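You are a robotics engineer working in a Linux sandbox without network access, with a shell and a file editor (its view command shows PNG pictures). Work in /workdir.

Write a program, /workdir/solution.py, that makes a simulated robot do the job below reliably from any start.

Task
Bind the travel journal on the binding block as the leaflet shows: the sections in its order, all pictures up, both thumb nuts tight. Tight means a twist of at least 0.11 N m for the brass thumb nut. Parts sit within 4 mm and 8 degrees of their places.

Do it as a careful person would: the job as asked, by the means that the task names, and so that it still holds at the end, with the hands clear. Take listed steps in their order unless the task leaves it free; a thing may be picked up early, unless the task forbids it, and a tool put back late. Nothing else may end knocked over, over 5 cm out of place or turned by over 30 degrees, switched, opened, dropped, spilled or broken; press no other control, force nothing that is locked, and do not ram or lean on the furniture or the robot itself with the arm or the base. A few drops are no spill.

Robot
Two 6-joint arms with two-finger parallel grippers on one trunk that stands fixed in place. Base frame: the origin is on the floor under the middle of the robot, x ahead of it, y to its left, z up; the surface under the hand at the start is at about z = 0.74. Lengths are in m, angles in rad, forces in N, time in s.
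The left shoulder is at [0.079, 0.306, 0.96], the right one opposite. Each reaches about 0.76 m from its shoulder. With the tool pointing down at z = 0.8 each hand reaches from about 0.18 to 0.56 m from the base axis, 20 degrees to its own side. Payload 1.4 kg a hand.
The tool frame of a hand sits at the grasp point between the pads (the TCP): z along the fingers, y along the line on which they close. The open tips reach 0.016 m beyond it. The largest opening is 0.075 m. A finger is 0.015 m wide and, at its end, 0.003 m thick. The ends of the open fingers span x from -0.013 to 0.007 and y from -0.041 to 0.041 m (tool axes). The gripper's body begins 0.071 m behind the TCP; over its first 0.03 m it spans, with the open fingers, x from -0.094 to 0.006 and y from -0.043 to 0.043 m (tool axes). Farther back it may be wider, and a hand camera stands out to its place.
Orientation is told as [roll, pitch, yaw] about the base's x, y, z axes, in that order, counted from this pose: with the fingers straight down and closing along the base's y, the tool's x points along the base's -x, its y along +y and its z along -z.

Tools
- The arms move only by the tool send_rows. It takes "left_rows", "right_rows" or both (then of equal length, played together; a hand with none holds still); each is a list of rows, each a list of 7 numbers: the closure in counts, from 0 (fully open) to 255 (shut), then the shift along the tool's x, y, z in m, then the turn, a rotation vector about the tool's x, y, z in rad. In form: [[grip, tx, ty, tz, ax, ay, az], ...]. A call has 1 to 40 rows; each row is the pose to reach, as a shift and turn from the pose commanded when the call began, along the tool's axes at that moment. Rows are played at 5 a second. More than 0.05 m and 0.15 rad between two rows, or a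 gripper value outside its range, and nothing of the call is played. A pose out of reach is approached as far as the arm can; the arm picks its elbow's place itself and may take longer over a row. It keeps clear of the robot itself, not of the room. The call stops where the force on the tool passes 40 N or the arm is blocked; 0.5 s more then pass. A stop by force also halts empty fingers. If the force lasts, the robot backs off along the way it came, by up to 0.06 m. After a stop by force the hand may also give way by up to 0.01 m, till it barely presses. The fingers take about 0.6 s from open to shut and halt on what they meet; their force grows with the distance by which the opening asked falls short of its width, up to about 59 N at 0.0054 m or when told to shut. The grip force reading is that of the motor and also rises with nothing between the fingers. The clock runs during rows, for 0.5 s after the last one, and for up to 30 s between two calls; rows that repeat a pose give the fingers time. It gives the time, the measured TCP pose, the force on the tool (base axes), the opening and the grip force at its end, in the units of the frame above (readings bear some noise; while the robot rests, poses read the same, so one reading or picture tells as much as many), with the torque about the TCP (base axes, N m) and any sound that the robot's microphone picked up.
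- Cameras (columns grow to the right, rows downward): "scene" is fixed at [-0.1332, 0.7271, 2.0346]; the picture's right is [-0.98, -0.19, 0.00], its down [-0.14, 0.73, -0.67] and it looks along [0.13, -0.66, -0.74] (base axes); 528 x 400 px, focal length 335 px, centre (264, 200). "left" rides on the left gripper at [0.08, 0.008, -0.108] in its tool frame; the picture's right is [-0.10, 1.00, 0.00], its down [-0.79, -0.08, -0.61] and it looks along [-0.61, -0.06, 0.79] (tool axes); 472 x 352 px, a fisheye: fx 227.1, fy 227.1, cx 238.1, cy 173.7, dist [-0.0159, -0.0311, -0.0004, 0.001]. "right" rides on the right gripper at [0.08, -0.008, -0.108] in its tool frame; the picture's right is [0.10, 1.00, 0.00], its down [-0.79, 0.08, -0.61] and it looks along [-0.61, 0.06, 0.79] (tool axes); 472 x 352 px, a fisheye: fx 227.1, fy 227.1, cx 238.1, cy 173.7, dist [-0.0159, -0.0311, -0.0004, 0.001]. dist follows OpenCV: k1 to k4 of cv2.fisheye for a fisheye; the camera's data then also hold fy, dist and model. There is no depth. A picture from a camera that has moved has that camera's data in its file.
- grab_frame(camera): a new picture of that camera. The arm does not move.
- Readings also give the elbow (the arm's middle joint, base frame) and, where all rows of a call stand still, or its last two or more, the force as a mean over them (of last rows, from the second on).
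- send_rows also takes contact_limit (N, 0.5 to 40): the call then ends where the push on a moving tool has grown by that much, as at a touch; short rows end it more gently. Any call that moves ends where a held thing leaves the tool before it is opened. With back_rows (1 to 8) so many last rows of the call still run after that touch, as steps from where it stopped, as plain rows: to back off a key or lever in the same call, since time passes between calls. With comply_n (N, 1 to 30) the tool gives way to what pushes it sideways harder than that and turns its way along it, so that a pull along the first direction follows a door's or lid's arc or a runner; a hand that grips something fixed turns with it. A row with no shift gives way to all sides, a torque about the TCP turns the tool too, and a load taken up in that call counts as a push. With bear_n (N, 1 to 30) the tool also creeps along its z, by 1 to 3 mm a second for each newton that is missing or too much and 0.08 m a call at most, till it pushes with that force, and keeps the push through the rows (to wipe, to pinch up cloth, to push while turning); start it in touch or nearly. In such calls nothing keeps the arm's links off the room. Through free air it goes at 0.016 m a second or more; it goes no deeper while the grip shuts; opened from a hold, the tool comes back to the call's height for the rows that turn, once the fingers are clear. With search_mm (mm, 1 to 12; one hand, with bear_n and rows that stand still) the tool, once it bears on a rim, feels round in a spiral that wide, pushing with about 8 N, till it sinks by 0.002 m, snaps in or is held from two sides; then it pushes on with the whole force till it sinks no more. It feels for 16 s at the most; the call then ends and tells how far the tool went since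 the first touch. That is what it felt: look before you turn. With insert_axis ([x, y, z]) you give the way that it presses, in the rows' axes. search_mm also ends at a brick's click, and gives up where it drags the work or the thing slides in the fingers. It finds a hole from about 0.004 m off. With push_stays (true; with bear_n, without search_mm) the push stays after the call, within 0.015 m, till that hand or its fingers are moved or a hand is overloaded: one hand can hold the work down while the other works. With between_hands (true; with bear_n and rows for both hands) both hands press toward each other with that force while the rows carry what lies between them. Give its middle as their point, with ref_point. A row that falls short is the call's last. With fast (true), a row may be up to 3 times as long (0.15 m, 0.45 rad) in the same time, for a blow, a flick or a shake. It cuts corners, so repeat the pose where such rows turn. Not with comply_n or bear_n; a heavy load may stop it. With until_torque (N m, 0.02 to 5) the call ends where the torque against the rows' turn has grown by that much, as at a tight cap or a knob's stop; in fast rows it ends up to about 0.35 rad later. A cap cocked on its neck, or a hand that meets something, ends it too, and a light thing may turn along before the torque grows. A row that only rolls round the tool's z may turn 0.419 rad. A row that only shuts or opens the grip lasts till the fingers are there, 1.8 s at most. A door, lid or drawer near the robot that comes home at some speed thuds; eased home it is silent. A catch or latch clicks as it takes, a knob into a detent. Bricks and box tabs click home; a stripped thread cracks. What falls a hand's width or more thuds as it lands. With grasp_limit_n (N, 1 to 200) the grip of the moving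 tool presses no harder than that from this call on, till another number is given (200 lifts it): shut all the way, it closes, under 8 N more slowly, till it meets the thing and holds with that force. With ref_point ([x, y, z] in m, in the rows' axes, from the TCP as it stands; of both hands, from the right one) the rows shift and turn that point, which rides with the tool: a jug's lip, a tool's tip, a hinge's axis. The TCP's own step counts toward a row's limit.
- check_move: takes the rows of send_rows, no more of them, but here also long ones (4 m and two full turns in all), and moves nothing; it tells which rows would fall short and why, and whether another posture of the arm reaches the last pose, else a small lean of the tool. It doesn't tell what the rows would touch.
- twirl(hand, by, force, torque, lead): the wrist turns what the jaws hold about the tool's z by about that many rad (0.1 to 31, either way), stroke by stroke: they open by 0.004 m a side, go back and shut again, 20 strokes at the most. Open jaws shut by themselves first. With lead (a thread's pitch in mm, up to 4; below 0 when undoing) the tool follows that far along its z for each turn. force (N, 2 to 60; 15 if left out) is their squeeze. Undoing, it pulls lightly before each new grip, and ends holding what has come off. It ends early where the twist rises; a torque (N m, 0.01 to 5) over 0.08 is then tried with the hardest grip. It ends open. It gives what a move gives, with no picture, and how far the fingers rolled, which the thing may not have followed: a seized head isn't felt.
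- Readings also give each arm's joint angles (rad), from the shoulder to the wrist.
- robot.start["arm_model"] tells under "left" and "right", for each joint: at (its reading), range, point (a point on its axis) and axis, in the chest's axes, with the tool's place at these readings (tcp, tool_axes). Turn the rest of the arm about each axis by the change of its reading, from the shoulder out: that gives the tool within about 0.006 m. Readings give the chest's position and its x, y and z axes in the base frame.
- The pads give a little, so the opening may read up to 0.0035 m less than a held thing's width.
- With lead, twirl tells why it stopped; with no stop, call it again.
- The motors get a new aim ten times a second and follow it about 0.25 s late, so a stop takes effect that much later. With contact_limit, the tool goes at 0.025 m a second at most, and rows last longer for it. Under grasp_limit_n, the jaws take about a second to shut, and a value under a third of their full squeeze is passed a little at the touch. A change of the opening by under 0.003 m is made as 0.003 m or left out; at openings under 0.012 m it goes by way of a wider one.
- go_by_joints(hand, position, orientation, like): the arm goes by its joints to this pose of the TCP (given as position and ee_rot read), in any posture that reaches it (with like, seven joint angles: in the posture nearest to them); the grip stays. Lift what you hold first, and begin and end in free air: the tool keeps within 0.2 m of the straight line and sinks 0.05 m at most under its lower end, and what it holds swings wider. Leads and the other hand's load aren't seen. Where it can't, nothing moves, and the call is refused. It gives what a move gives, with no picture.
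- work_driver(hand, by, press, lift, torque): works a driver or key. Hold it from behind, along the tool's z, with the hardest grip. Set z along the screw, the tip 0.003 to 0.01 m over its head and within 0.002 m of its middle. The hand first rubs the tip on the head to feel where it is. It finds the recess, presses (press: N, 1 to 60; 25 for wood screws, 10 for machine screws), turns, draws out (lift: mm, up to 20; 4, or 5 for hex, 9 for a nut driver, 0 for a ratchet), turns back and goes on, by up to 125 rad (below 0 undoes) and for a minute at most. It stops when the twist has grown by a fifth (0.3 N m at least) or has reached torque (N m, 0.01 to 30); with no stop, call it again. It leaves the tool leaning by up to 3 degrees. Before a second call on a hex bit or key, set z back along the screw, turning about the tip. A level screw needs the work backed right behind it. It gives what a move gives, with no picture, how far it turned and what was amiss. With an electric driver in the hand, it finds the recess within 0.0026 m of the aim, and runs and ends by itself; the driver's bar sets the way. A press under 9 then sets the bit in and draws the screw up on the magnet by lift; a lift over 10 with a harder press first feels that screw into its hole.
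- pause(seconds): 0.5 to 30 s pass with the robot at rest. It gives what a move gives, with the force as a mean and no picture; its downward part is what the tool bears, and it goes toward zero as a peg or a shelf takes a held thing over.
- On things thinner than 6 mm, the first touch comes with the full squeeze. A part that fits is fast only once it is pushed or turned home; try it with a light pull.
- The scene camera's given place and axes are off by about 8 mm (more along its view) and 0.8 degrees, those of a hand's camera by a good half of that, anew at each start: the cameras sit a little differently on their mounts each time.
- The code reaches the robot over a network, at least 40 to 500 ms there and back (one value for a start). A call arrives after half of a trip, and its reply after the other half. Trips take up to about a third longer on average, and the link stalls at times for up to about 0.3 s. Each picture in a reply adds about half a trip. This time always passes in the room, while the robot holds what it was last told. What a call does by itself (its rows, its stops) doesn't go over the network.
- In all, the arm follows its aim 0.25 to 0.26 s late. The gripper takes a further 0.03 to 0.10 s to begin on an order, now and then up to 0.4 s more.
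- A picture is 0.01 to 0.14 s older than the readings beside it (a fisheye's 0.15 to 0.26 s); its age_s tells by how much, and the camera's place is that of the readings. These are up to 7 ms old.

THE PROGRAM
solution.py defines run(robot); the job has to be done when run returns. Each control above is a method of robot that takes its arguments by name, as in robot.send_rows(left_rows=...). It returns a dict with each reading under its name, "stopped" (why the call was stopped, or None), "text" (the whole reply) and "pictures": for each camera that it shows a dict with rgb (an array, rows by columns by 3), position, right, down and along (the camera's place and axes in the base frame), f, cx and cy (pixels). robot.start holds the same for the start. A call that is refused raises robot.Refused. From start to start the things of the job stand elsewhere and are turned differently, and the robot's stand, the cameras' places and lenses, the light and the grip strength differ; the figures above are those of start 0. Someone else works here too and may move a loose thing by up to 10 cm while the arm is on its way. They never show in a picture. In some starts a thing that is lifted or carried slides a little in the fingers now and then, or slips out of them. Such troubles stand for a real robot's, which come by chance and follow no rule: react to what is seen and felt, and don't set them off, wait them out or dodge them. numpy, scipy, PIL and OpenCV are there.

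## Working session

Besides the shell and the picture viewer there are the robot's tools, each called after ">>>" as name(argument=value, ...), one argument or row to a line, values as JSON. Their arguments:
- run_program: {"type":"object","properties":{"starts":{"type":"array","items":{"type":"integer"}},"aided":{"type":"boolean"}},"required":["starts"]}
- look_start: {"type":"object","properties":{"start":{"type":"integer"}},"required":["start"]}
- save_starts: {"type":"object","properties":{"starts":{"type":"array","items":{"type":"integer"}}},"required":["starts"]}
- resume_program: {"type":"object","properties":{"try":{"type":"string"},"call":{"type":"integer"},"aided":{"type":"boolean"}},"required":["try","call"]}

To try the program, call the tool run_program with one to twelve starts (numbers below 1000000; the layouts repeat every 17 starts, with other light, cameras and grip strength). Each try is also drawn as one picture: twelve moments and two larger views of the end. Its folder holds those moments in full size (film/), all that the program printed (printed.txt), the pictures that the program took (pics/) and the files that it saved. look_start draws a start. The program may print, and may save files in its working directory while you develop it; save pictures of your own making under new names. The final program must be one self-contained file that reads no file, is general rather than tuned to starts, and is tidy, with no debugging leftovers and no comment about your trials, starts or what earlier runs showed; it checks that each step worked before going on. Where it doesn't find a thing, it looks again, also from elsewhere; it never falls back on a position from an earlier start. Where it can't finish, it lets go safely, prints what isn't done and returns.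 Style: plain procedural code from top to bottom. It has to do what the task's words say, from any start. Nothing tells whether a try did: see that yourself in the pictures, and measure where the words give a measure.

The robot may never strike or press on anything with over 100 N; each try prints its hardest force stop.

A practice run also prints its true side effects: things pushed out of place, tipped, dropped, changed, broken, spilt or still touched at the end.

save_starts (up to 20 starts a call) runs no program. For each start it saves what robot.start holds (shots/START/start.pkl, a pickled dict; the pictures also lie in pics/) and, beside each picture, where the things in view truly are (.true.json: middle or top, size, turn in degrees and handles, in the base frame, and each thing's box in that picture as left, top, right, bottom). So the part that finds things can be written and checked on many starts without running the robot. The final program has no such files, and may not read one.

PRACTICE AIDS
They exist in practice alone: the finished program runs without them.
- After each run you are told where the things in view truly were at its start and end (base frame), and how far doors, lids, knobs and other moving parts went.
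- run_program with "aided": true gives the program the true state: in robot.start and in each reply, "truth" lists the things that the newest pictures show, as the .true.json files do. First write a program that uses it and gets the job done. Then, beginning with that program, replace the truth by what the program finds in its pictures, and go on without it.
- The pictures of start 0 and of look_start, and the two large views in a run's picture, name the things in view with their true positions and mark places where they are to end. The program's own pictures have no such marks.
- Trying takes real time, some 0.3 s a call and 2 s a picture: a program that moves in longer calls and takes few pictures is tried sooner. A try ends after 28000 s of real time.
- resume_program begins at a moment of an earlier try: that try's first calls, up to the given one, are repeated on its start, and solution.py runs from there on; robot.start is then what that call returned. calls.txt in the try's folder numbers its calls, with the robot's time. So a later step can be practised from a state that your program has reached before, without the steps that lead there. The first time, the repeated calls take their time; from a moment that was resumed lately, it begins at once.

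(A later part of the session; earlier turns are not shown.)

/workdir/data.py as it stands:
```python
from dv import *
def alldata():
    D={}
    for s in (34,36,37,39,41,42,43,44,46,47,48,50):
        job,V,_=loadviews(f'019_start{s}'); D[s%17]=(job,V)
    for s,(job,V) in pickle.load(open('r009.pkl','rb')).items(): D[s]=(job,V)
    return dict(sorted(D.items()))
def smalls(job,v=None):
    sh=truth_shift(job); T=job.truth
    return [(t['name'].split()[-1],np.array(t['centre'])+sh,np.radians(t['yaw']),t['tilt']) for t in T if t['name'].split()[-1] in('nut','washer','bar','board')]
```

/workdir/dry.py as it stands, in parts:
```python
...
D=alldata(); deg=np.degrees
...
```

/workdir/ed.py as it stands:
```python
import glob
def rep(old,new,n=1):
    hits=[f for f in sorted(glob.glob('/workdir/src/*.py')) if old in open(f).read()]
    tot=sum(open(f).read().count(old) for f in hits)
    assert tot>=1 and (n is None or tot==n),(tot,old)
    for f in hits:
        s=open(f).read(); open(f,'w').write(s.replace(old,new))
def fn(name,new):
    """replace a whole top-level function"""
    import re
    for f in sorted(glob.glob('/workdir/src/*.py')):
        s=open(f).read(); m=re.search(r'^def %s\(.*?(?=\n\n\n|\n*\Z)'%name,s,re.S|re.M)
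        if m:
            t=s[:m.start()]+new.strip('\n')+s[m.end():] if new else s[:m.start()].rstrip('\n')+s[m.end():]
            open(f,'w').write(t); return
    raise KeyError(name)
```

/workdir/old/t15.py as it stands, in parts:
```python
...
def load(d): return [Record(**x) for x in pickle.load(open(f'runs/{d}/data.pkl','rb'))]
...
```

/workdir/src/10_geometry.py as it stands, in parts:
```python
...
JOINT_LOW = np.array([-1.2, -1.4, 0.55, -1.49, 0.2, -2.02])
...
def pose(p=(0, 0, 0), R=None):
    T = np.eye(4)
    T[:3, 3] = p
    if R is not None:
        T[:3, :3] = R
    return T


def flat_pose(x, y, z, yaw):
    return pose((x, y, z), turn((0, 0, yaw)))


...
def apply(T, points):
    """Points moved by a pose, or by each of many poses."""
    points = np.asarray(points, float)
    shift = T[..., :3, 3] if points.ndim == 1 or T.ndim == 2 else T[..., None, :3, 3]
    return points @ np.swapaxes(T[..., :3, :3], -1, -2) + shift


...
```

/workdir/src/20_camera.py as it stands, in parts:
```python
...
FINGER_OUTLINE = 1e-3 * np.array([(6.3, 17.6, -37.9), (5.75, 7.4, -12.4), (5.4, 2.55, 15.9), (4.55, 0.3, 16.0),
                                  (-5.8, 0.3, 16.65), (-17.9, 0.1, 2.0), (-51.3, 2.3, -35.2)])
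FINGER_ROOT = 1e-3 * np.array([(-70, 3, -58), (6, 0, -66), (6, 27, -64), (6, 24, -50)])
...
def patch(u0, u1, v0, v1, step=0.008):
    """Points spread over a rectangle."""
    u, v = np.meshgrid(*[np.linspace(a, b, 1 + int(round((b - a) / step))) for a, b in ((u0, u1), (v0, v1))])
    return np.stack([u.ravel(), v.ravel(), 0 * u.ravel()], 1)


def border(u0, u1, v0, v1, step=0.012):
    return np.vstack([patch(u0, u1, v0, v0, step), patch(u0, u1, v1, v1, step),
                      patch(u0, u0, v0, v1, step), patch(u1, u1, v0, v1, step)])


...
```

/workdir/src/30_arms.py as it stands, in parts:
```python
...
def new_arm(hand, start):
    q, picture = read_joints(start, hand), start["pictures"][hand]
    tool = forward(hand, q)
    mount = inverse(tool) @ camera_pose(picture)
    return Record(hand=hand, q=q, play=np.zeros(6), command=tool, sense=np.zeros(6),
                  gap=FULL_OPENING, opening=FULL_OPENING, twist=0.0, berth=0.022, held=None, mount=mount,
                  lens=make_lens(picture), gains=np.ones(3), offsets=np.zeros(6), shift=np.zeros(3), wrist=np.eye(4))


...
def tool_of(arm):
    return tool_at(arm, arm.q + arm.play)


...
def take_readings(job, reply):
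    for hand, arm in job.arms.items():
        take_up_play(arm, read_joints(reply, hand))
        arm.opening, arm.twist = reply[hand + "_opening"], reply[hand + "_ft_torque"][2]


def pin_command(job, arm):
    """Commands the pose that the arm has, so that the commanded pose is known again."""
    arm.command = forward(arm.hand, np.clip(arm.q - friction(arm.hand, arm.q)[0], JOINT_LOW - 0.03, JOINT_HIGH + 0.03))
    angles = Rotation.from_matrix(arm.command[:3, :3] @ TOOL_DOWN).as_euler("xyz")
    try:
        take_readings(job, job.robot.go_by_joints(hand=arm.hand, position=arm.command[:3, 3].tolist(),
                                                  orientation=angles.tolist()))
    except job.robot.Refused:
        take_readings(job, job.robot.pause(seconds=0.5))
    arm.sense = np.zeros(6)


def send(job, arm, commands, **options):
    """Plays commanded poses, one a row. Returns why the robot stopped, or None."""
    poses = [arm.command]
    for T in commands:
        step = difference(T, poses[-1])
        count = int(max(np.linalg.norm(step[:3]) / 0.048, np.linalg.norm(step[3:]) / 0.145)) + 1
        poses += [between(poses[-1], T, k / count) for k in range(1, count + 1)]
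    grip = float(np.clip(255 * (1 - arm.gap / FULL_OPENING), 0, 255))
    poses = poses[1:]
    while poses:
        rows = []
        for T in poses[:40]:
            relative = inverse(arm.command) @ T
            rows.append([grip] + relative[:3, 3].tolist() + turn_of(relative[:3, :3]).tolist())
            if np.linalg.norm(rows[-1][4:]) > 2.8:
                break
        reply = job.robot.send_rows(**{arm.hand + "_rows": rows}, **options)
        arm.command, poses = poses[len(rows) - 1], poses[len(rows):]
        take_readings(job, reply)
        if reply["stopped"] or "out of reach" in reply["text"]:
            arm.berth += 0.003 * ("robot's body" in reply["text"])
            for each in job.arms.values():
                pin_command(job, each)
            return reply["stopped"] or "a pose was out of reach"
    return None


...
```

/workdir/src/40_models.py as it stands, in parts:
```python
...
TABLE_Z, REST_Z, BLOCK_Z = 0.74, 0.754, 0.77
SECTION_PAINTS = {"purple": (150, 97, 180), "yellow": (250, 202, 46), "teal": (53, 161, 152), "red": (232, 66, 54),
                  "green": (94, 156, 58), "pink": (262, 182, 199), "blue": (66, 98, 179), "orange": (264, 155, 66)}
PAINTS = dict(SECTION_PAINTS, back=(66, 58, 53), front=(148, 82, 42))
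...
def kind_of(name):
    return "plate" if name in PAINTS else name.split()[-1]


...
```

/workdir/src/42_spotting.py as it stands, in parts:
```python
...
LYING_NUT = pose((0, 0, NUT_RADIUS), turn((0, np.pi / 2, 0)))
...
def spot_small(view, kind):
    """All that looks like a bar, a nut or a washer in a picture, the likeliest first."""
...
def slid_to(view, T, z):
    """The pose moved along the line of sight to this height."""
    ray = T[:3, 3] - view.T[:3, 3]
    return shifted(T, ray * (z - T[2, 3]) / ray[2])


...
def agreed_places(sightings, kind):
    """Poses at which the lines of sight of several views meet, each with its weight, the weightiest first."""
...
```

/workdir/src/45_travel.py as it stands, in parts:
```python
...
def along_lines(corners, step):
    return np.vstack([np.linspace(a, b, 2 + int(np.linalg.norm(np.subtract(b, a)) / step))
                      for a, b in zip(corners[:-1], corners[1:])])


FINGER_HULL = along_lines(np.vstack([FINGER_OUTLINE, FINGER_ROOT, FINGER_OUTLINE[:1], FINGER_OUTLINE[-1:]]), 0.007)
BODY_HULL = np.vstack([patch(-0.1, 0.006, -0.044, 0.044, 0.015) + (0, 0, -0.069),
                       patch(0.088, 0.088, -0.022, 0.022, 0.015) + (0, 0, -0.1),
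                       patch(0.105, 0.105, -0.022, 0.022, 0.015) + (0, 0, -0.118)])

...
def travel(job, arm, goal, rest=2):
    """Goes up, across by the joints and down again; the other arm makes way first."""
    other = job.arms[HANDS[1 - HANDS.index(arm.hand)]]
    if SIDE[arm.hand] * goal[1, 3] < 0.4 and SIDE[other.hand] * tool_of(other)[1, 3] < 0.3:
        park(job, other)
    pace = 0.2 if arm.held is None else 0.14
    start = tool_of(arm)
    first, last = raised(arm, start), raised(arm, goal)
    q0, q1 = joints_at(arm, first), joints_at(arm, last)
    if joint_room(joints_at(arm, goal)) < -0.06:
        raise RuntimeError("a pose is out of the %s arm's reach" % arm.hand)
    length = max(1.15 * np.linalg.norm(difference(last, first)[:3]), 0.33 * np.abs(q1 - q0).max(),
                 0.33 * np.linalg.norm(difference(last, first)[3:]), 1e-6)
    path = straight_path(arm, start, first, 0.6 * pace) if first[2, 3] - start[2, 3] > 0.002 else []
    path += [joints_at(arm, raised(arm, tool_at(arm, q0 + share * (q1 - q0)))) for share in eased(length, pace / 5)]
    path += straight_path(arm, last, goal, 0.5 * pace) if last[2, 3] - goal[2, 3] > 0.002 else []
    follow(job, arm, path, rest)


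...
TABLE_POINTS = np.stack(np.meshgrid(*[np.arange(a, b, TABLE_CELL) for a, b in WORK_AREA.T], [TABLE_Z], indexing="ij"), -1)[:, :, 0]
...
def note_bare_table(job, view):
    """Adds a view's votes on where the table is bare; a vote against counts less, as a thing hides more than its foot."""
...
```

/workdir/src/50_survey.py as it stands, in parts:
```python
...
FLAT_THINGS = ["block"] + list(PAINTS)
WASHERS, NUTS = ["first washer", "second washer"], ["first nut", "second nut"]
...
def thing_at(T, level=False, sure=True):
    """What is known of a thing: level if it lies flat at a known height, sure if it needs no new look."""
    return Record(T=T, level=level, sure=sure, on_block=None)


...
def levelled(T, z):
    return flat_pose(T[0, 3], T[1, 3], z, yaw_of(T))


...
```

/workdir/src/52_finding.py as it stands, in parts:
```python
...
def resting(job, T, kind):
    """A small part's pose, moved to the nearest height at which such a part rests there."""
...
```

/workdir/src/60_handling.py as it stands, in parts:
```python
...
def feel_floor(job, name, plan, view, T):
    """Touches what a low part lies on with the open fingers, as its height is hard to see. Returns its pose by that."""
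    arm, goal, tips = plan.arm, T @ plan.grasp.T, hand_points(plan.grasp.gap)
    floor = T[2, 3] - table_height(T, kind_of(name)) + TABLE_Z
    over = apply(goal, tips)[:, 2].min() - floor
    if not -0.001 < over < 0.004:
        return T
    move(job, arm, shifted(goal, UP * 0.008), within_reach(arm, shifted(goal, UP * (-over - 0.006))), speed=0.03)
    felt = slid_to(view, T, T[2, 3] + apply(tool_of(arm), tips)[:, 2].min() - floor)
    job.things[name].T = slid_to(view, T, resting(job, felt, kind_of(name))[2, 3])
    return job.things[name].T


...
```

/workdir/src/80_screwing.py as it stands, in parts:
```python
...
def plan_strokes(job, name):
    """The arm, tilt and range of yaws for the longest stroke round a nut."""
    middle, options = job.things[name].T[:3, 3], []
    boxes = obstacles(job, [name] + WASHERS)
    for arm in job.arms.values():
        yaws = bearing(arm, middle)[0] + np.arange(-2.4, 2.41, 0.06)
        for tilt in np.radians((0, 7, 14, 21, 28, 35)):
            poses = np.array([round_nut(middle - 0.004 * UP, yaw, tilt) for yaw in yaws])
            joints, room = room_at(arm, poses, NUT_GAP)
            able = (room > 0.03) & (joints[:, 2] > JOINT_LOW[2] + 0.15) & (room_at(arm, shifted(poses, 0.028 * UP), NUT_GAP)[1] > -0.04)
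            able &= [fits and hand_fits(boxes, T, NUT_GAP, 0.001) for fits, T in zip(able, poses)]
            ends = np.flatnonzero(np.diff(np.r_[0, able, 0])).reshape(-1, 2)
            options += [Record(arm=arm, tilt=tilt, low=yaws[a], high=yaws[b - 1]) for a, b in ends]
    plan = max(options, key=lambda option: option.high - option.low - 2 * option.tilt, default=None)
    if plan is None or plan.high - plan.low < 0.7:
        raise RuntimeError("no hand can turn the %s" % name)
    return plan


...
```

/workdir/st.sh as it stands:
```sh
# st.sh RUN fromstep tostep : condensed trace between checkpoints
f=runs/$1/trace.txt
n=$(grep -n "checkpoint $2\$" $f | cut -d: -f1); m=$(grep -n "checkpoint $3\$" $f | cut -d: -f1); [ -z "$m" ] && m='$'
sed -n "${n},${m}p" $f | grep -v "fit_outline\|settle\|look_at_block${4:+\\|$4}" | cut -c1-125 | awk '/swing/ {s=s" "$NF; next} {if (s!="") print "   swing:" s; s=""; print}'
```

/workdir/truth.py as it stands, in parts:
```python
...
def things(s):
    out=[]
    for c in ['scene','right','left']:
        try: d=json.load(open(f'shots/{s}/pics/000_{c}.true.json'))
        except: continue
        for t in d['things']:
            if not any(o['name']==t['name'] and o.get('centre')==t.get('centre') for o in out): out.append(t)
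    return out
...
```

View /workdir/v/a.png

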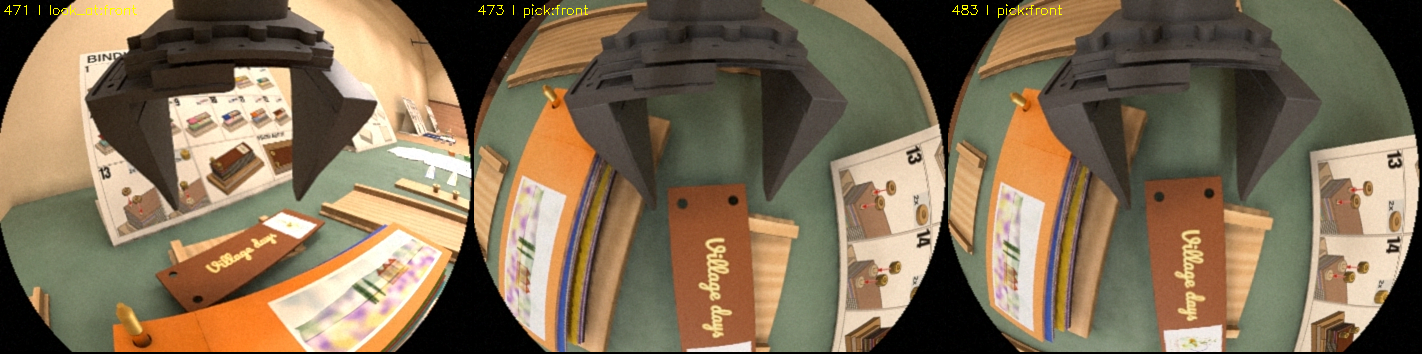

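```bash
cd /workdir && cat dry.py; python - <<'E'
import pickle,numpy as np
L=pickle.load(open('lay.pkl','rb'))
print(type(L), list(L)[:20] if isinstance(L,dict) else len(L))
x=L[0]; print(x if not isinstance(x,(list,dict)) else (list(x.items())[:3] if isinstance(x,dict) else x[:3]))
E
grep -n "FINGER_OUTLINE\|FINGER_ROOT" -A2 src/20_camera.py | head -12; grep -n "BLOCK_HALF\|PLATE_HALF =" src/40_models.py | head -3
```

```text
# offline dry run of the planner: motions are replaced by teleports
import dv
from data import *
import time
D=alldata(); deg=np.degrees
def desc(p):
    g=p.grasp; R=g.T[:3,:3]
    return f"{p.arm.hand[0].upper()}{p.cost:.1f}"+(f"[u{g.point[0]*1e3:.0f},t{deg(g.tilt):.0f},r{deg(np.arcsin(R[2,1])):.0f}]" if p.cost>2.2 or len(sys.argv)==2 else '')
def f_pick(job,name,plan):
    out.append(('>' if plan.goal.floor else '')+desc(plan)); plan.arm.held=Record(name=name); del job.things[name]; return True
def f_put(job,arm,goal):
    n=arm.held.name; arm.held=None; T=goal.T
    if n in PAINTS: job.things[n]=thing_at(levelled(T,REST_Z+thickness(n)))
    else:
        st=T if is_lying(T) else levelled(T@pose(R=turn((0,np.pi*(T[2,2]<0),0))),0)
        job.things[n]=thing_at(pose(np.r_[T[:2,3],goal.floor-TABLE_Z+table_height(st,kind_of(n))],st[:3,:3])); out.append(f'({T[0,3]:.2f},{T[1,3]:.2f}{"L" if is_lying(T) else ""})')
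_hook=dv.plan_hook
def f_hook(job,name,c,d,l):
    h=_hook(job,name,c,d,l); out.append(f'hook:{name[:5]}{l*1e3:.0f}'+(f'/{deg(np.arccos(-h.first[2,2])):.0f}' if h else '/NONE')); return h
no=lambda *a,**k:None
dv.pick=f_pick; dv.put_down=f_put; dv.plan_hook=f_hook; dv.find=no; dv.travel=no; dv.move=no; dv.settle=no; dv.look_at_block=lambda job,arm:(None,job.things['block'].T); dv.hold_at=lambda arm,T:T; dv.within_reach=lambda arm,T:T
for s,(j0,V) in D.items():
    if len(sys.argv)>1 and str(s) not in sys.argv[1:]: continue
    t0=time.time(); job=Record(arms=j0.arms,things={n:thing_at(j0.things[n].T) for n in FLAT_THINGS},bare=np.zeros(TABLE_POINTS.shape[:2]),failed_grasps=[])
    for a in job.arms.values(): a.held=None; a.berth=0.022
    job.rests={n:levelled(job.things[n].T,REST_Z) for n in PAINTS}
    for v in V:
        if v.tag.startswith('survey'): note_bare_table(job,v)
    if len(sys.argv)==2: cv2.imwrite('v/a.png',cv2.resize(job.bare[::-1,::-1].astype(np.uint8)*255,None,fx=2,fy=2))
    nn=list(NUTS); ww=list(WASHERS)
    for k,c,yaw,tilt in smalls(j0):
        if k=='bar': job.things['bar']=thing_at(flat_pose(*c[:2],c[2]-.0295,yaw)) if not tilt else thing_at(agreed_places([(v,f) for v in V if v.tag.startswith('survey') for f in spot_small(v,'bar')],'bar')[0].T)
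        if k=='nut' and nn: job.things[nn.pop(0)]=thing_at(resting(job,pose(c),'nut') if not tilt else flat_pose(*c[:2],.74,yaw)@LYING_NUT)
        if k=='washer' and ww: job.things[ww.pop(0)]=thing_at(pose(np.r_[c[:2],.7585]))
    B=job.things['block'].T; line=[]
    for name in ['bar','back']+list(SECTION_PAINTS)+['front']+WASHERS+NUTS:
        out=[]
        if name=='bar':
            seat=POCKET; goals=[goal_at(B@POCKET@flat_pose(0,0,0,a),slant_cost=4) for a in (0,np.pi)]; rise=.03
            try: stand_bar_on_block(job,goals)
            except RuntimeError as e: out.append('FAIL1')
        elif name in PAINTS: seat=pose((0,0,stack_height(job)+thickness(name))); goals=[goal_at(shifted(B@seat,UP*.013),slant_cost=1)]; rise=.05-seat[2,3]
        else:
            h=HOLES[int(name[0]=='s')]; seat=pose(h+(0,0,.0415 if 'wash' in name else .056)); goals=[goal_at(flat_pose(*apply(B,h+(0,0,.056)),a),slant_cost=9) for a in np.arange(24)*np.pi/12]; rise=.016
        try: dv.fetch(job,name,goals,rise).arm.held=None
        except RuntimeError as e: out=out[:5]+['FAIL']
        note_on_block(job,name,seat); line+=[name.split()[-1][:2]+':'+' '.join(out)]*(len(out)>1 or len(out[0])>4 or out[0]=='FAIL')
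    for n in NUTS:
        try: p=plan_strokes(job,n); line.append(f'{p.arm.hand[0]}t{deg(p.tilt):.0f}:{p.high-p.low:.1f}')
        except RuntimeError: line.append('NOSTROKE')
    print(s,' | '.join(line),f'{time.time()-t0:.0f}s',flush=True)
<class 'dict'> [0, 2, 3, 5, 7, 8, 9, 10, 12, 13, 14, 16, 6, 1, 4, 11, 15]
[{'name': 'binding block', 'centre': [0.523, -0.023, 0.755], 'size': [0.204, 0.1, 0.03], 'yaw': -92.0, 'tilt': 0, 'foot_top_z': [0.74, 0.77]}, {'name': 'brass post bar', 'centre': [0.682, -0.164, 0.77], 'size': [0.018, 0.054, 0.059], 'yaw': 166.0, 'tilt': 0, 'foot_top_z': [0.74, 0.799]}, {'name': 'black back cover', 'centre': [0.375, -0.048, 0.756], 'size': [0.17, 0.056, 0.004], 'yaw': -72.0, 'tilt': 0, 'foot_top_z': [0.754, 0.757]}]
61:FINGER_OUTLINE = 1e-3 * np.array([(6.3, 17.6, -37.9), (5.75, 7.4, -12.4), (5.4, 2.55, 15.9), (4.55, 0.3, 16.0),
62-                                  (-5.8, 0.3, 16.65), (-17.9, 0.1, 2.0), (-51.3, 2.3, -35.2)])
63:FINGER_ROOT = 1e-3 * np.array([(-70, 3, -58), (6, 0, -66), (6, 27, -64), (6, 24, -50)])
64-TIP_DEPTH = 0.016
65-GRIPPER_FRONT = 1e-3 * np.array([(6, y, -60) for y in np.linspace(-64, 64, 9)])
--
77:        corners = (np.vstack([FINGER_OUTLINE, FINGER_ROOT]) + (0, opening / 2, 0)) * (1, sign, 1)
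78-        ring = np.vstack([np.linspace(a, b, 5) for a, b in zip(corners, np.roll(corners, -1, 0))])
79-        cv2.fillPoly(hidden, [np.round(pixels_of(lens, apply(to_camera, ring))).astype(np.int32)], 1)
--
247:        corners = (FINGER_OUTLINE + (0, opening / 2, 0)) * (1, sign, 1)
248-        outward = [(0, sign, 0), (0, sign, 0), (0, 0, 1), (0, -sign, 0), (0, -sign, 0), (0, -sign, 0)]
17:PLATE_HALF = np.array([0.085, 0.0279])
69:BLOCK_HALF, BLOCK_BASE = np.array([0.102, 0.05]), -0.012
82:        length, width = BLOCK_HALF
```

```bash
cd /workdir && cat > e8.py <<'E'
from ed import *
rep('''BODY_HULL = np.vstack([patch(-0.1, 0.006, -0.044, 0.044, 0.015) + (0, 0, -0.069),
''','''BODY_HULL = np.vstack([patch(-0.1, 0.006, -0.044, 0.044, 0.015) + (0, 0, -0.069),
                       border(-0.053, 0.001, -0.063, 0.063, 0.012) + (0, 0, -0.054),
''')
# keep the commanded pose known
rep('''    return Record(hand=hand, q=q, play=np.zeros(6), command=tool, sense=np.zeros(6),
''','''    return Record(hand=hand, q=q, joints=start[hand + "_joint angles"], play=np.zeros(6), command=tool, calls=0, sense=np.zeros(6),
''')
rep('''        arm.opening, arm.twist = reply[hand + "_opening"], reply[hand + "_ft_torque"][2]
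''','''        arm.joints, arm.opening, arm.twist = reply[hand + "_joint angles"], reply[hand + "_opening"], reply[hand + "_ft_torque"][2]
''')
rep('''    """Commands the pose that the arm has, so that the commanded pose is known again."""''',
'''    """Commands the pose that the arm has, so that the commanded pose is known again: a stop resets it, and it drifts."""''')
rep('''                                                  orientation=angles.tolist()))
''','''                                                  orientation=angles.tolist(), like=list(arm.joints)))
''')
rep('''        take_readings(job, job.robot.pause(seconds=0.5))
    arm.sense = np.zeros(6)
''','''        take_readings(job, job.robot.pause(seconds=0.5))
    arm.sense, arm.calls = np.zeros(6), 0
''')
rep('''        arm.command, poses = poses[len(rows) - 1], poses[len(rows):]
''','''        arm.command, poses, arm.calls = poses[len(rows) - 1], poses[len(rows):], arm.calls + 1
''')
rep('''    pace = 0.2 if arm.held is None else 0.14
''','''    if arm.held is None and arm.calls > 12 and arm.q[2] > JOINT_LOW[2] + 0.2:
        pin_command(job, arm)
    pace = 0.2 if arm.held is None else 0.14
''')
rep('(joints[:, 2] > JOINT_LOW[2] + 0.15)','(joints[:, 2] > JOINT_LOW[2] + 0.3)')
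# trust the touch
rep('''    felt = slid_to(view, T, T[2, 3] + apply(tool_of(arm), tips)[:, 2].min() - floor)
    job.things[name].T = slid_to(view, T, resting(job, felt, kind_of(name))[2, 3])
    return job.things[name].T
''','''    return slid_to(view, T, T[2, 3] + apply(tool_of(arm), tips)[:, 2].min() + 0.001 - floor)
''')
E
python e8.py; grep -n "pin_command" src/*.py; python - <<'E'
import pickle,numpy as np
L=pickle.load(open('lay.pkl','rb'))
for s in sorted(L):
    g=lambda k:[(t['centre'][:2],t['yaw']) for t in L[s] if k in t['name']]
    print(s,'block',g('block'),'front',g('front'),'back',g('back'))
E
```

```text
src/30_arms.py:84:def pin_command(job, arm):
src/30_arms.py:118:                pin_command(job, each)
src/45_travel.py:55:        pin_command(job, arm)
src/50_survey.py:152:        pin_command(job, arm)
0 block [([0.523, -0.023], -92.0)] front [([0.644, -0.018], -100.0)] back [([0.375, -0.048], -72.0)]
1 block [([0.421, 0.021], -90.0)] front [([0.563, 0.039], -85.0)] back [([0.272, 0.005], -85.0)]
2 block [([0.507, 0.015], -96.0)] front [([0.634, 0.033], -78.0)] back [([0.361, 0.006], -77.0)]Traceback (most recent call last):
  File "<stdin>", line 5, in <module>
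  File "<stdin>", line 4, in <lambda>
KeyError: 'yaw'
```

```bash
cd /workdir && python - <<'E'
import pickle,numpy as np
L=pickle.load(open('lay.pkl','rb'))
for s in sorted(L):
    g=lambda k:[(t['centre'][:2],t.get('yaw')) for t in L[s] if k in t['name']]
    print(s,'block',g('block'),'front',g('front'),'back',g('back'))
E
ls runs/0{22,26,29,31,32}_*/ck_0.pkl
python - <<'E'
s=open('/workdir/dry.py').read()
a=s.index("for s,(j0,V) in D.items():"); b=s.index("    B=job.things['block'].T; line=[]")
new='''import glob,os
def from_data(s):
    j0,V=alldata()[s]
    job=Record(arms=j0.arms,things={n:thing_at(j0.things[n].T) for n in FLAT_THINGS},bare=np.zeros(TABLE_POINTS.shape[:2]),failed_grasps=[])
    job.rests={n:levelled(job.things[n].T,REST_Z) for n in PAINTS}
    for v in V:
        if v.tag.startswith('survey'): note_bare_table(job,v)
    nn=list(NUTS); ww=list(WASHERS)
    for k,c,yaw,tilt in smalls(j0):
        if k=='bar': job.things['bar']=thing_at(flat_pose(*c[:2],c[2]-.0295,yaw)) if not tilt else thing_at(agreed_places([(v,f) for v in V if v.tag.startswith('survey') for f in spot_small(v,'bar')],'bar')[0].T)
        if k=='nut' and nn: job.things[nn.pop(0)]=thing_at(resting(job,pose(c),'nut') if not tilt else flat_pose(*c[:2],.74,yaw)@LYING_NUT)
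        if k=='washer' and ww: job.things[ww.pop(0)]=thing_at(pose(np.r_[c[:2],.7585]))
    return job
for s in [int(a) for a in sys.argv[1:]] or range(17):
    t0=time.time(); cks=sorted(f for f in glob.glob('runs/0[3-9]*_start*/ck_0.pkl') if int(f.split('start')[1].split('/')[0])%17==s)
    job=pickle.load(open(cks[-1],'rb'))[1] if cks else from_data(s)
    for a in job.arms.values(): a.held=None; a.berth=0.022
'''
s=s[:a]+new+s[b:]
s=s.replace("D=alldata(); deg","import functools; alldata=functools.cache(alldata); deg")
s=s.replace("list(SECTION_PAINTS)+['front']","['purple','yellow','teal','red','green','pink','blue','orange','front']")
s=s.replace("        out=[]\n","        out=[]\n        if name not in job.things: line.append(name+'?'); continue\n")
s=s.replace("    for n in NUTS:\n","    for n in [n for n in NUTS if n in job.things]:\n")
open('/workdir/dry.py','w').write(s)
E
(python dry.py 15 0 2 7 8 10 3 1 > d1.txt 2>&1 &) ; python dry.py 4 5 6 9 11 12 13 14 16 > d2.txt 2>&1; sleep 20; cat d1.txt d2.txt
```

```text
0 block [([0.523, -0.023], -92.0)] front [([0.644, -0.018], -100.0)] back [([0.375, -0.048], -72.0)]
1 block [([0.421, 0.021], -90.0)] front [([0.563, 0.039], -85.0)] back [([0.272, 0.005], -85.0)]
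2 block [([0.507, 0.015], -96.0)] front [([0.634, 0.033], -78.0)] back [([0.361, 0.006], -77.0)]
3 block [([0.46, 0.064], -99.0)] front [([0.602, 0.058], -104.0)] back [([0.305, 0.105], -93.0), ([0.549, -0.581], None)]
4 block [([0.451, 0.174], -86.0)] front [([0.617, 0.183], -77.0), ([0.364, -0.481], None)] back [([0.318, 0.199], -102.0)]
5 block [([0.366, 0.013], -89.0)] front [([0.5, -0.011], -100.0)] back [([0.25, 0.062], -103.0)]
6 block [([0.408, 0.07], -91.0)] front [([0.566, 0.052], -73.0)] back [([0.257, 0.059], -86.0)]
7 block [([0.512, 0.017], -96.0)] front [([0.664, -0.009], -100.0)] back [([0.387, 0.039], -91.0)]
8 block [([0.498, 0.091], -84.0)] front [([0.615, 0.057], -84.0)] back [([0.369, 0.078], -81.0)]
9 block [([0.486, 0.167], -89.0)] front [([0.604, 0.167], -87.0), ([0.367, -0.6], None)] back [([0.366, 0.168], -96.0), ([0.55, -0.481], None)]
10 block [([0.504, 0.095], -101.0)] front [([0.659, 0.122], -79.0)] back [([0.37, 0.039], -81.0)]
11 block [([0.355, 0.092], 98.0)] front [([0.482, 0.086], -78.0)] back [([0.221, 0.074], -101.0), ([0.449, -0.581], None)]
12 block [([0.46, 0.123], -89.0)] front [([0.574, 0.163], -101.0)] back [([0.334, 0.161], -68.0)]
13 block [([0.518, 0.096], -96.0)] front [([0.676, 0.111], -86.0)] back [([0.375, 0.103], -108.0)]
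14 block [([0.407, 0.027], -74.0)] front [([0.55, 0.023], -90.0)] back [([0.279, 0.053], -89.0)]
15 block [([0.518, 0.042], -99.0)] front [([0.655, 0.013], -94.0)] back [([0.363, 0.032], -103.0)]
16 block [([0.407, 0.175], -101.0)] front [([0.548, 0.215], -96.0)] back [([0.257, 0.216], -90.0), ([0.499, -0.481], None)]
runs/022_start14/ck_0.pkl
runs/022_start16/ck_0.pkl
runs/022_start5/ck_0.pkl
runs/022_start6/ck_0.pkl
runs/026_start14/ck_0.pkl
runs/026_start16/ck_0.pkl
runs/026_start2/ck_0.pkl
runs/026_start6/ck_0.pkl
runs/029_start14/ck_0.pkl
runs/029_start16/ck_0.pkl
runs/029_start2/ck_0.pkl
runs/029_start4/ck_0.pkl
runs/031_start0/ck_0.pkl
runs/031_start16/ck_0.pkl
runs/031_start2/ck_0.pkl
runs/031_start4/ck_0.pkl
runs/032_start1/ck_0.pkl
runs/032_start10/ck_0.pkl
runs/032_start11/ck_0.pkl
runs/032_start15/ck_0.pkl
runs/032_start3/ck_0.pkl
runs/032_start4/ck_0.pkl
runs/032_start7/ck_0.pkl
runs/032_start8/ck_0.pkl
15 ba:>R2.8[u0,t32,r0] (0.52,0.04) L0.7 | te:hook:green50/0 hook:blue60/3 hook:teal65/21 L0.7 | pi:hook:pink85/24 R1.7 | fr:>R7.0[u73,t-33,r9] L1.2 | wa:>R1.9 (0.36,0.03) L1.1 | wa:>R1.5 (0.36,0.03) L0.4 | nu:>R1.5 (0.36,0.03) L0.1 | lt28:2.5 | lt14:3.9 2s
0 ba:>R4.0[u0,t48,r0] (0.52,0.00) L1.2 | te:hook:green105/18 hook:blue122/30 hook:teal140/NONE FAIL | pi:hook:pink50/21 R0.9 | fr:R3.7[u73,t-33,r6] | wa:>R2.6[u0,t0,r0] (0.32,0.05) L1.8 | wa:>R2.0 (0.32,0.05) L1.1 | nu:>R2.8[u0,t10,r0] (0.37,-0.05) L1.1 | nu:>R2.0 (0.32,0.05) L0.6 | lt35:2.0 | lt28:2.5 2s
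2 ba:>R2.9[u0,t24,r0] (0.51,0.04) L0.9 | te:hook:green80/0 hook:blue85/9 hook:teal90/30 L1.8 | pi:hook:pink85/24 R1.5 | fr:L3.9[u-73,t39,r6] | wa:>R2.2[u0,t0,r0] (0.36,0.01) L1.2 | wa:>R1.7 (0.36,0.01) L0.6 | nu:>R2.2 (0.36,0.01) L0.8 | nu:>R2.9[u0,t43,r0] (0.36,0.01) L0.2 | lt28:2.0 | lt14:2.6 2s
7 ba:>R2.7[u0,t24,r0] (0.51,0.02) L0.7 | te:hook:green60/0 hook:blue70/3 hook:teal75/21 L0.7 | pi:hook:pink65/15 R1.5 | fr:R5.2[u73,t39,r-9] | wa:>R1.9 (0.32,-0.04) L1.2 | wa:>R1.5 (0.32,-0.04) L0.7 | nu:>R1.8 (0.32,-0.04) L0.4 | nu:>R1.5 (0.32,-0.04) L0.2 | lt21:2.2 | lt7:4.0 2s
8 ba:>R2.2[u0,t32,r0] (0.50,0.09) L0.1 | te:hook:green70/0 hook:blue80/3 hook:teal85/24 L0.2 | pi:hook:pink100/24 R1.6 | wa:>R1.4 (0.32,-0.02) L0.7 | wa:>R3.2[u0,t10,r0] (0.32,-0.02) L0.7 | nu:>R2.3[u0,t30,r0] (0.32,-0.02) L0.1 | nu:>R2.4[u0,t37,r0] (0.32,-0.02) L0.0 | lt7:4.0 | lt0:4.1 2s
10 ba:>R4.5[u0,t32,r0] (0.50,0.10) L0.2 | te:hook:green65/0 hook:blue75/6 hook:teal80/24 L0.3 | pi:hook:pink90/24 R1.8 | fr:L3.8[u-73,t39,r6] | wa:>R1.5 (0.37,0.04) L0.4 | wa:>R3.2[u0,t10,r0] (0.37,0.04) L0.3 | nu:>R3.0[u0,t48,r0] (0.37,0.04) L0.1 | nu:>R2.4[u0,t30,r0] (0.37,0.04) L0.1 | lt14:3.9 | lt0:4.1 2s
3 ba:>R1.8 (0.45,0.01) L0.1 | fr:R3.3[u33,t39,r-6] | wa:>R1.4 (0.31,-0.04) L0.9 | wa:>R3.1[u0,t10,r0] (0.35,0.00) L0.3 | nu:>R1.9 (0.35,0.00) L0.3 | nu:>R1.6 (0.35,0.00) L0.3 | lt7:4.0 | lt0:4.1 2s
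1 ba:>R1.5 (0.42,0.02) L0.1 | nu:>R2.6[u0,t-35,r-0] (0.34,0.01) L0.3 | lt0:4.1 | lt0:4.1 2s
4 ba:>R9.9[u0,t50,r-0] (0.35,-0.18L) >R4.4[u0,t-30,r-0] (0.35,-0.18) >R2.2[u0,t32,r0] (0.45,0.12) L0.0 | wa:>R1.5 (0.32,-0.04) L1.2 | wa:>R1.9 (0.32,-0.04) L1.2 | nu:>R1.4 (0.32,-0.04) L0.0 | lt0:4.1 | lt0:4.1 2s
5 ba:>R1.5 (0.36,0.01) L0.0 | ye:hook:teal15/0 hook:blue20/0 hook:green25/0 hook:yello35/39 L0.1 | or:hook:orang40/42 R0.9 | lt0:4.1 | lt0:4.1 4s
6 ba:>R1.6 (0.41,0.07) L0.0 | lt0:4.1 | lt0:4.1 1s
9 ba:>R2.5[u0,t40,r0] (0.49,0.14) L0.1 | pi:>R3.0[u33,t-33,r0] L0.2 | wa:>R1.4 (0.33,-0.03) L0.5 | wa:>R1.4 (0.33,-0.03) L0.5 | nu:>R1.4 (0.33,-0.03) L0.0 | lt0:4.1 | lt0:4.1 2s
11 ba:>R2.0 (0.36,0.07) L0.0 | ba:hook:back15/36 L1.2 | pu:>R2.5[u0,t-24,r0] R0.6 | ye:hook:blue10/0 hook:green15/0 hook:yello25/39 L0.9 | re:>R2.3[u-18,t-12,r0] R0.6 | or:hook:orang25/42 >R2.9[u0,t-33,r0] R0.6 | nu:>R2.6[u0,t37,r0] (0.29,-0.02) R0.5 | lt0:4.1 | lt0:4.1 2s
12 ba:>R2.5[u0,t-16,r0] (0.46,0.07) L0.1 | wa:>R1.4 (0.36,0.02) L0.3 | wa:>R1.4 (0.36,0.02) L0.3 | nu:>R1.5 (0.36,0.02) L0.0 | nu:>R2.4[u0,t37,r0] (0.36,0.02) L0.0 | lt0:4.1 | lt0:4.1 2s
13 ba:>R2.7[u0,t32,r0] (0.51,0.07) L0.4 | te:hook:green65/0 hook:blue75/3 hook:teal80/24 L0.6 | pi:hook:pink105/24 R1.9 | fr:hook:front40/33 L2.1 | wa:>R1.6 (0.35,-0.01) L0.7 | wa:>R1.4 (0.35,-0.01) L0.3 | nu:>R1.6 (0.35,-0.01) L0.3 | nu:>R2.8[u0,t43,r0] (0.35,-0.01) L0.1 | lt14:2.5 | lt7:4.0 3s
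14 ba:>R1.5 (0.41,0.03) L0.0 | lt0:4.1 | lt0:4.1 1s
16 ba:>R2.3[u0,t32,r0] (0.40,0.13) L0.0 | wa:>R1.4 (0.36,-0.04) L0.4 | wa:>R1.4 (0.36,-0.04) L0.4 | nu:>R1.4 (0.36,-0.04) L0.0 | lt0:4.1 | lt0:4.1 2s
```

```bash
cd /workdir && cat > e9.py <<'E'
from ed import *
rep('''                       border(-0.053, 0.001, -0.063, 0.063, 0.012) + (0, 0, -0.054),
''','')
rep('''FINGER_HULL = along_lines(np.vstack([FINGER_OUTLINE, FINGER_ROOT, FINGER_OUTLINE[:1], FINGER_OUTLINE[-1:]]), 0.007)
''','''FINGER_HEEL = 1e-3 * np.array([(-53, 26, -54), (6, 26, -54)])
FINGER_HULL = along_lines(np.vstack([FINGER_OUTLINE, FINGER_ROOT, FINGER_OUTLINE[:1], FINGER_OUTLINE[-1:], FINGER_HEEL]), 0.007)
''')
E
python e9.py; (python dry.py 15 0 2 7 8 10 3 1 > d1.txt 2>&1 &) ; python dry.py 13 5 11 4 > d2.txt 2>&1; sleep 12; cat d1.txt d2.txt | sed 's/| wa:.*//'; for r in 031_start0 031_start2 032_start7 032_start10 032_start8 032_start3; do echo $r; ./st.sh $r 10 11 | grep "pick\|slide\|see_held\|too_high" | head -12 | cut -c12-110 | tr '\n' ';' | tr -s ' '; echo; done
```

```text
15 ba:>R2.8[u0,t32,r0] (0.52,0.04) L0.7 | te:hook:green50/0 hook:blue60/3 hook:teal65/21 L0.7 | pi:hook:pink85/24 R1.7 | fr:>R7.0[u73,t-33,r9] L1.2 
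0 ba:>R4.0[u0,t48,r0] (0.52,0.00) L1.2 | te:hook:green105/18 hook:blue122/30 hook:teal140/54 L1.8 | pi:hook:pink50/21 R0.9 | fr:R3.7[u73,t-33,r6] 
2 ba:>R2.9[u0,t24,r0] (0.51,0.04) L0.9 | te:hook:green80/0 hook:blue85/9 hook:teal90/30 L1.8 | pi:hook:pink85/24 R1.5 | fr:L3.9[u-73,t39,r6] 
7 ba:>R2.7[u0,t24,r0] (0.51,0.02) L0.7 | te:hook:green60/0 hook:blue70/3 hook:teal75/21 L0.7 | pi:hook:pink65/15 R1.5 | fr:R5.2[u73,t39,r-9] 
8 ba:>R2.2[u0,t32,r0] (0.50,0.09) L0.1 | te:hook:green70/0 hook:blue80/3 hook:teal85/24 L0.2 | pi:hook:pink100/24 R1.6 
10 ba:>R4.5[u0,t32,r0] (0.50,0.10) L0.2 | te:hook:green65/0 hook:blue75/6 hook:teal80/24 L0.3 | pi:hook:pink90/24 R1.8 | fr:L3.8[u-73,t39,r6] 
3 ba:>R1.8 (0.45,0.01) L0.1 | fr:R3.3[u33,t39,r-6] 
1 ba:>R1.5 (0.42,0.02) L0.1 | nu:>R2.4[u0,t-30,r-0] (0.34,0.07) L0.0 | lt0:4.1 | lt0:4.1 2s
13 ba:>R2.7[u0,t32,r0] (0.51,0.07) L0.4 | te:hook:green65/0 hook:blue75/3 hook:teal80/24 L0.6 | pi:hook:pink105/24 R1.9 | fr:hook:front40/33 L2.1 
5 ba:>R1.5 (0.36,0.01) L0.0 | ye:hook:teal15/0 hook:blue20/0 hook:green25/0 hook:yello35/42 L0.1 | or:hook:orang40/45 R0.9 | lt0:4.1 | lt0:4.1 2s
11 ba:>R2.0 (0.36,0.07) L0.0 | ba:hook:back15/36 L1.2 | pu:>R2.5[u0,t-24,r0] R0.6 | ye:hook:blue10/0 hook:green15/0 hook:yello25/42 L0.9 | re:>R2.3[u-18,t-12,r0] R0.6 | or:hook:orang25/42 >R2.9[u0,t-33,r0] R0.6 | nu:>R2.6[u0,t37,r0] (0.29,-0.02) R0.1 | lt0:4.1 | lt0:4.1 2s
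4 ba:>R9.9[u0,t50,r-0] (0.35,-0.18L) >R4.4[u0,t-30,r-0] (0.35,-0.18) >R2.2[u0,t32,r0] (0.45,0.12) L0.0 
031_start0
 plan_slide front -> c[70. 0. 0.] d[-984.8 173.9 -0. ] l0.010 short0.129; pick front R c3.8 p[73. 0. 0.] t-33 r6 y-0; see_held -> 0.002248; pick -> True; see_held -> 0.001419; see_held -> 0.0007388; pick front R c0.7 p[0. 0. 0.] t-12 r0 y-0; see_held -> 0.0004287; pick -> True; see_held -> 0.0003088; see_held -> 0.0004608; see_held -> 0.0003064;
031_start2
 plan_slide front -> None; pick front L c4.0 p[-73. 0. 0.] t39 r9 y-0; see_held -> 0.002824; pick -> True; see_held -> 0.0004686; see_held -> 0.0004352; see_held -> 0.0005378; too_high -> -0.007334;
032_start7
 plan_slide front -> c[70. 0. 0.] d[-985.1 171.7 -0. ] l0.040 short0.128; pick front R c5.2 p[73. 0. 0.] t39 r-9 y180; see_held -> 0.004123; pick -> True; see_held -> 0.0002219; see_held -> 0.0004727; see_held -> 0.0002376; too_high -> -0.006195;
032_start10
 plan_slide front -> c[-70. 0. 0.] d[-981.5 -191.5 -0. ] l0.025 short0.092; pick front L c3.8 p[-73. 0. 0.] t39 r6 y-0; pick -> False; plan_slide front -> c[-70. 0. 0.] d[-980.4 -197.2 -0. ] l0.025 short0.091; pick front L c4.1 p[-73. 0. 0.] t24 r9 y-0; pick -> False; plan_slide front -> c[-70. 0. 0.] d[-985.9 -167.1 -0. ] l0.030 short0.089; pick front L c5.5 p[-73. 0. 0.] t39 r9 y-0; see_held -> 0.005151; pick -> True; see_held -> 0.0003323; see_held -> 0.0005676;
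032_start8
 pick front L c1.7 p[-18. 0. 0.] t39 r3 y-0; pick -> False; pick front L c1.8 p[-33. 0. 0.] t39 r3 y-0; see_held -> 0.005101; pick -> True; see_held -> 0.002253; see_held -> 0.001895; see_held -> 0.0004211; see_held -> 0.0003838; too_high -> -0.005999;
032_start3
 plan_slide front -> c[-70. 0. 0.] d[-972.2 234. -0. ] l0.040 short0.044; pick front R c3.3 p[33. 0. 0.] t39 r-6 y180; see_held -> 0.003412; pick -> True; see_held -> 0.0001664; see_held -> 0.0002172; see_held -> 0.0002301; too_high -> -0.008698;
```

```bash
cd /workdir && for r in 032_start10 032_start8; do awk '/checkpoint 10$/ {f=1} /checkpoint 11$/ {f=0} f' runs/$r/trace.txt | grep "pick\|settle\|shut\|see front" | head -16 | cut -c1-100; done; for d in runs/031_* runs/032_*; do echo -n "${d#runs/}: "; awk '/ pick [a-z]/ {n=$4; p=$0} /shut ->/ {s=$NF} /pick -> False/ && n!="first" && n!="second" {printf "%s@%s(%s) ", n, $1, s} /pick ->/ {s="-"}' $d/trace.txt; echo; done
```

```text
 298    668  pick front L c3.8 p[-73.   0.   0.] t39 r6 y-0
 300    673   see front -> <659.5 123.3 756.1 y-79.1 l0.0>
 304    680   settle  -> 4.186
 306    684   pick -> False
 308    689  pick front L c4.1 p[-73.   0.   0.] t24 r9 y-0
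 310    695   see front -> <660.8 123.4 757.2 y-79.2 l0.0>
 314    702   settle  -> 7.625
 316    705   pick -> False
 318    711  pick front L c5.5 p[-73.   0.   0.] t39 r9 y-0
 320    717   see front -> <661.0 122.5 755.7 y-80.9 l0.0>
 324    724   settle  -> 2.228
 325    726   shut -> 55.0
 327    728   pick -> True
 334    747  settle  -> 0.5202
 469   1153  pick front L c1.7 p[-18.   0.   0.] t39 r3 y-0
 471   1159   see front -> <615.4 56.7 756.9 y-84.4 l0.0>
 475   1167   settle  -> 5.172
 477   1171   pick -> False
 479   1176  pick front L c1.8 p[-33.   0.   0.] t39 r3 y-0
 481   1184   see front -> <615.1 56.7 756.8 y-84.3 l0.0>
 485   1192   settle  -> 6.64
 486   1194   shut -> 55.7
 488   1196   pick -> True
 498   1223  settle  -> 1.099
 506   1235  settle  -> 2.074
031_start0: 
031_start16: 
031_start2: 
031_start4: 
032_start1: 
032_start10: front@306(-) front@316(-) 
032_start11: 
032_start15: purple@246(-) front@479(-) front@489(-) front@499(-) front@509(-) 
032_start3: 
032_start4: bar@53(17.3) bar@67(10.2) 
032_start7: 
032_start8: blue@420(-) front@477(-) 
```

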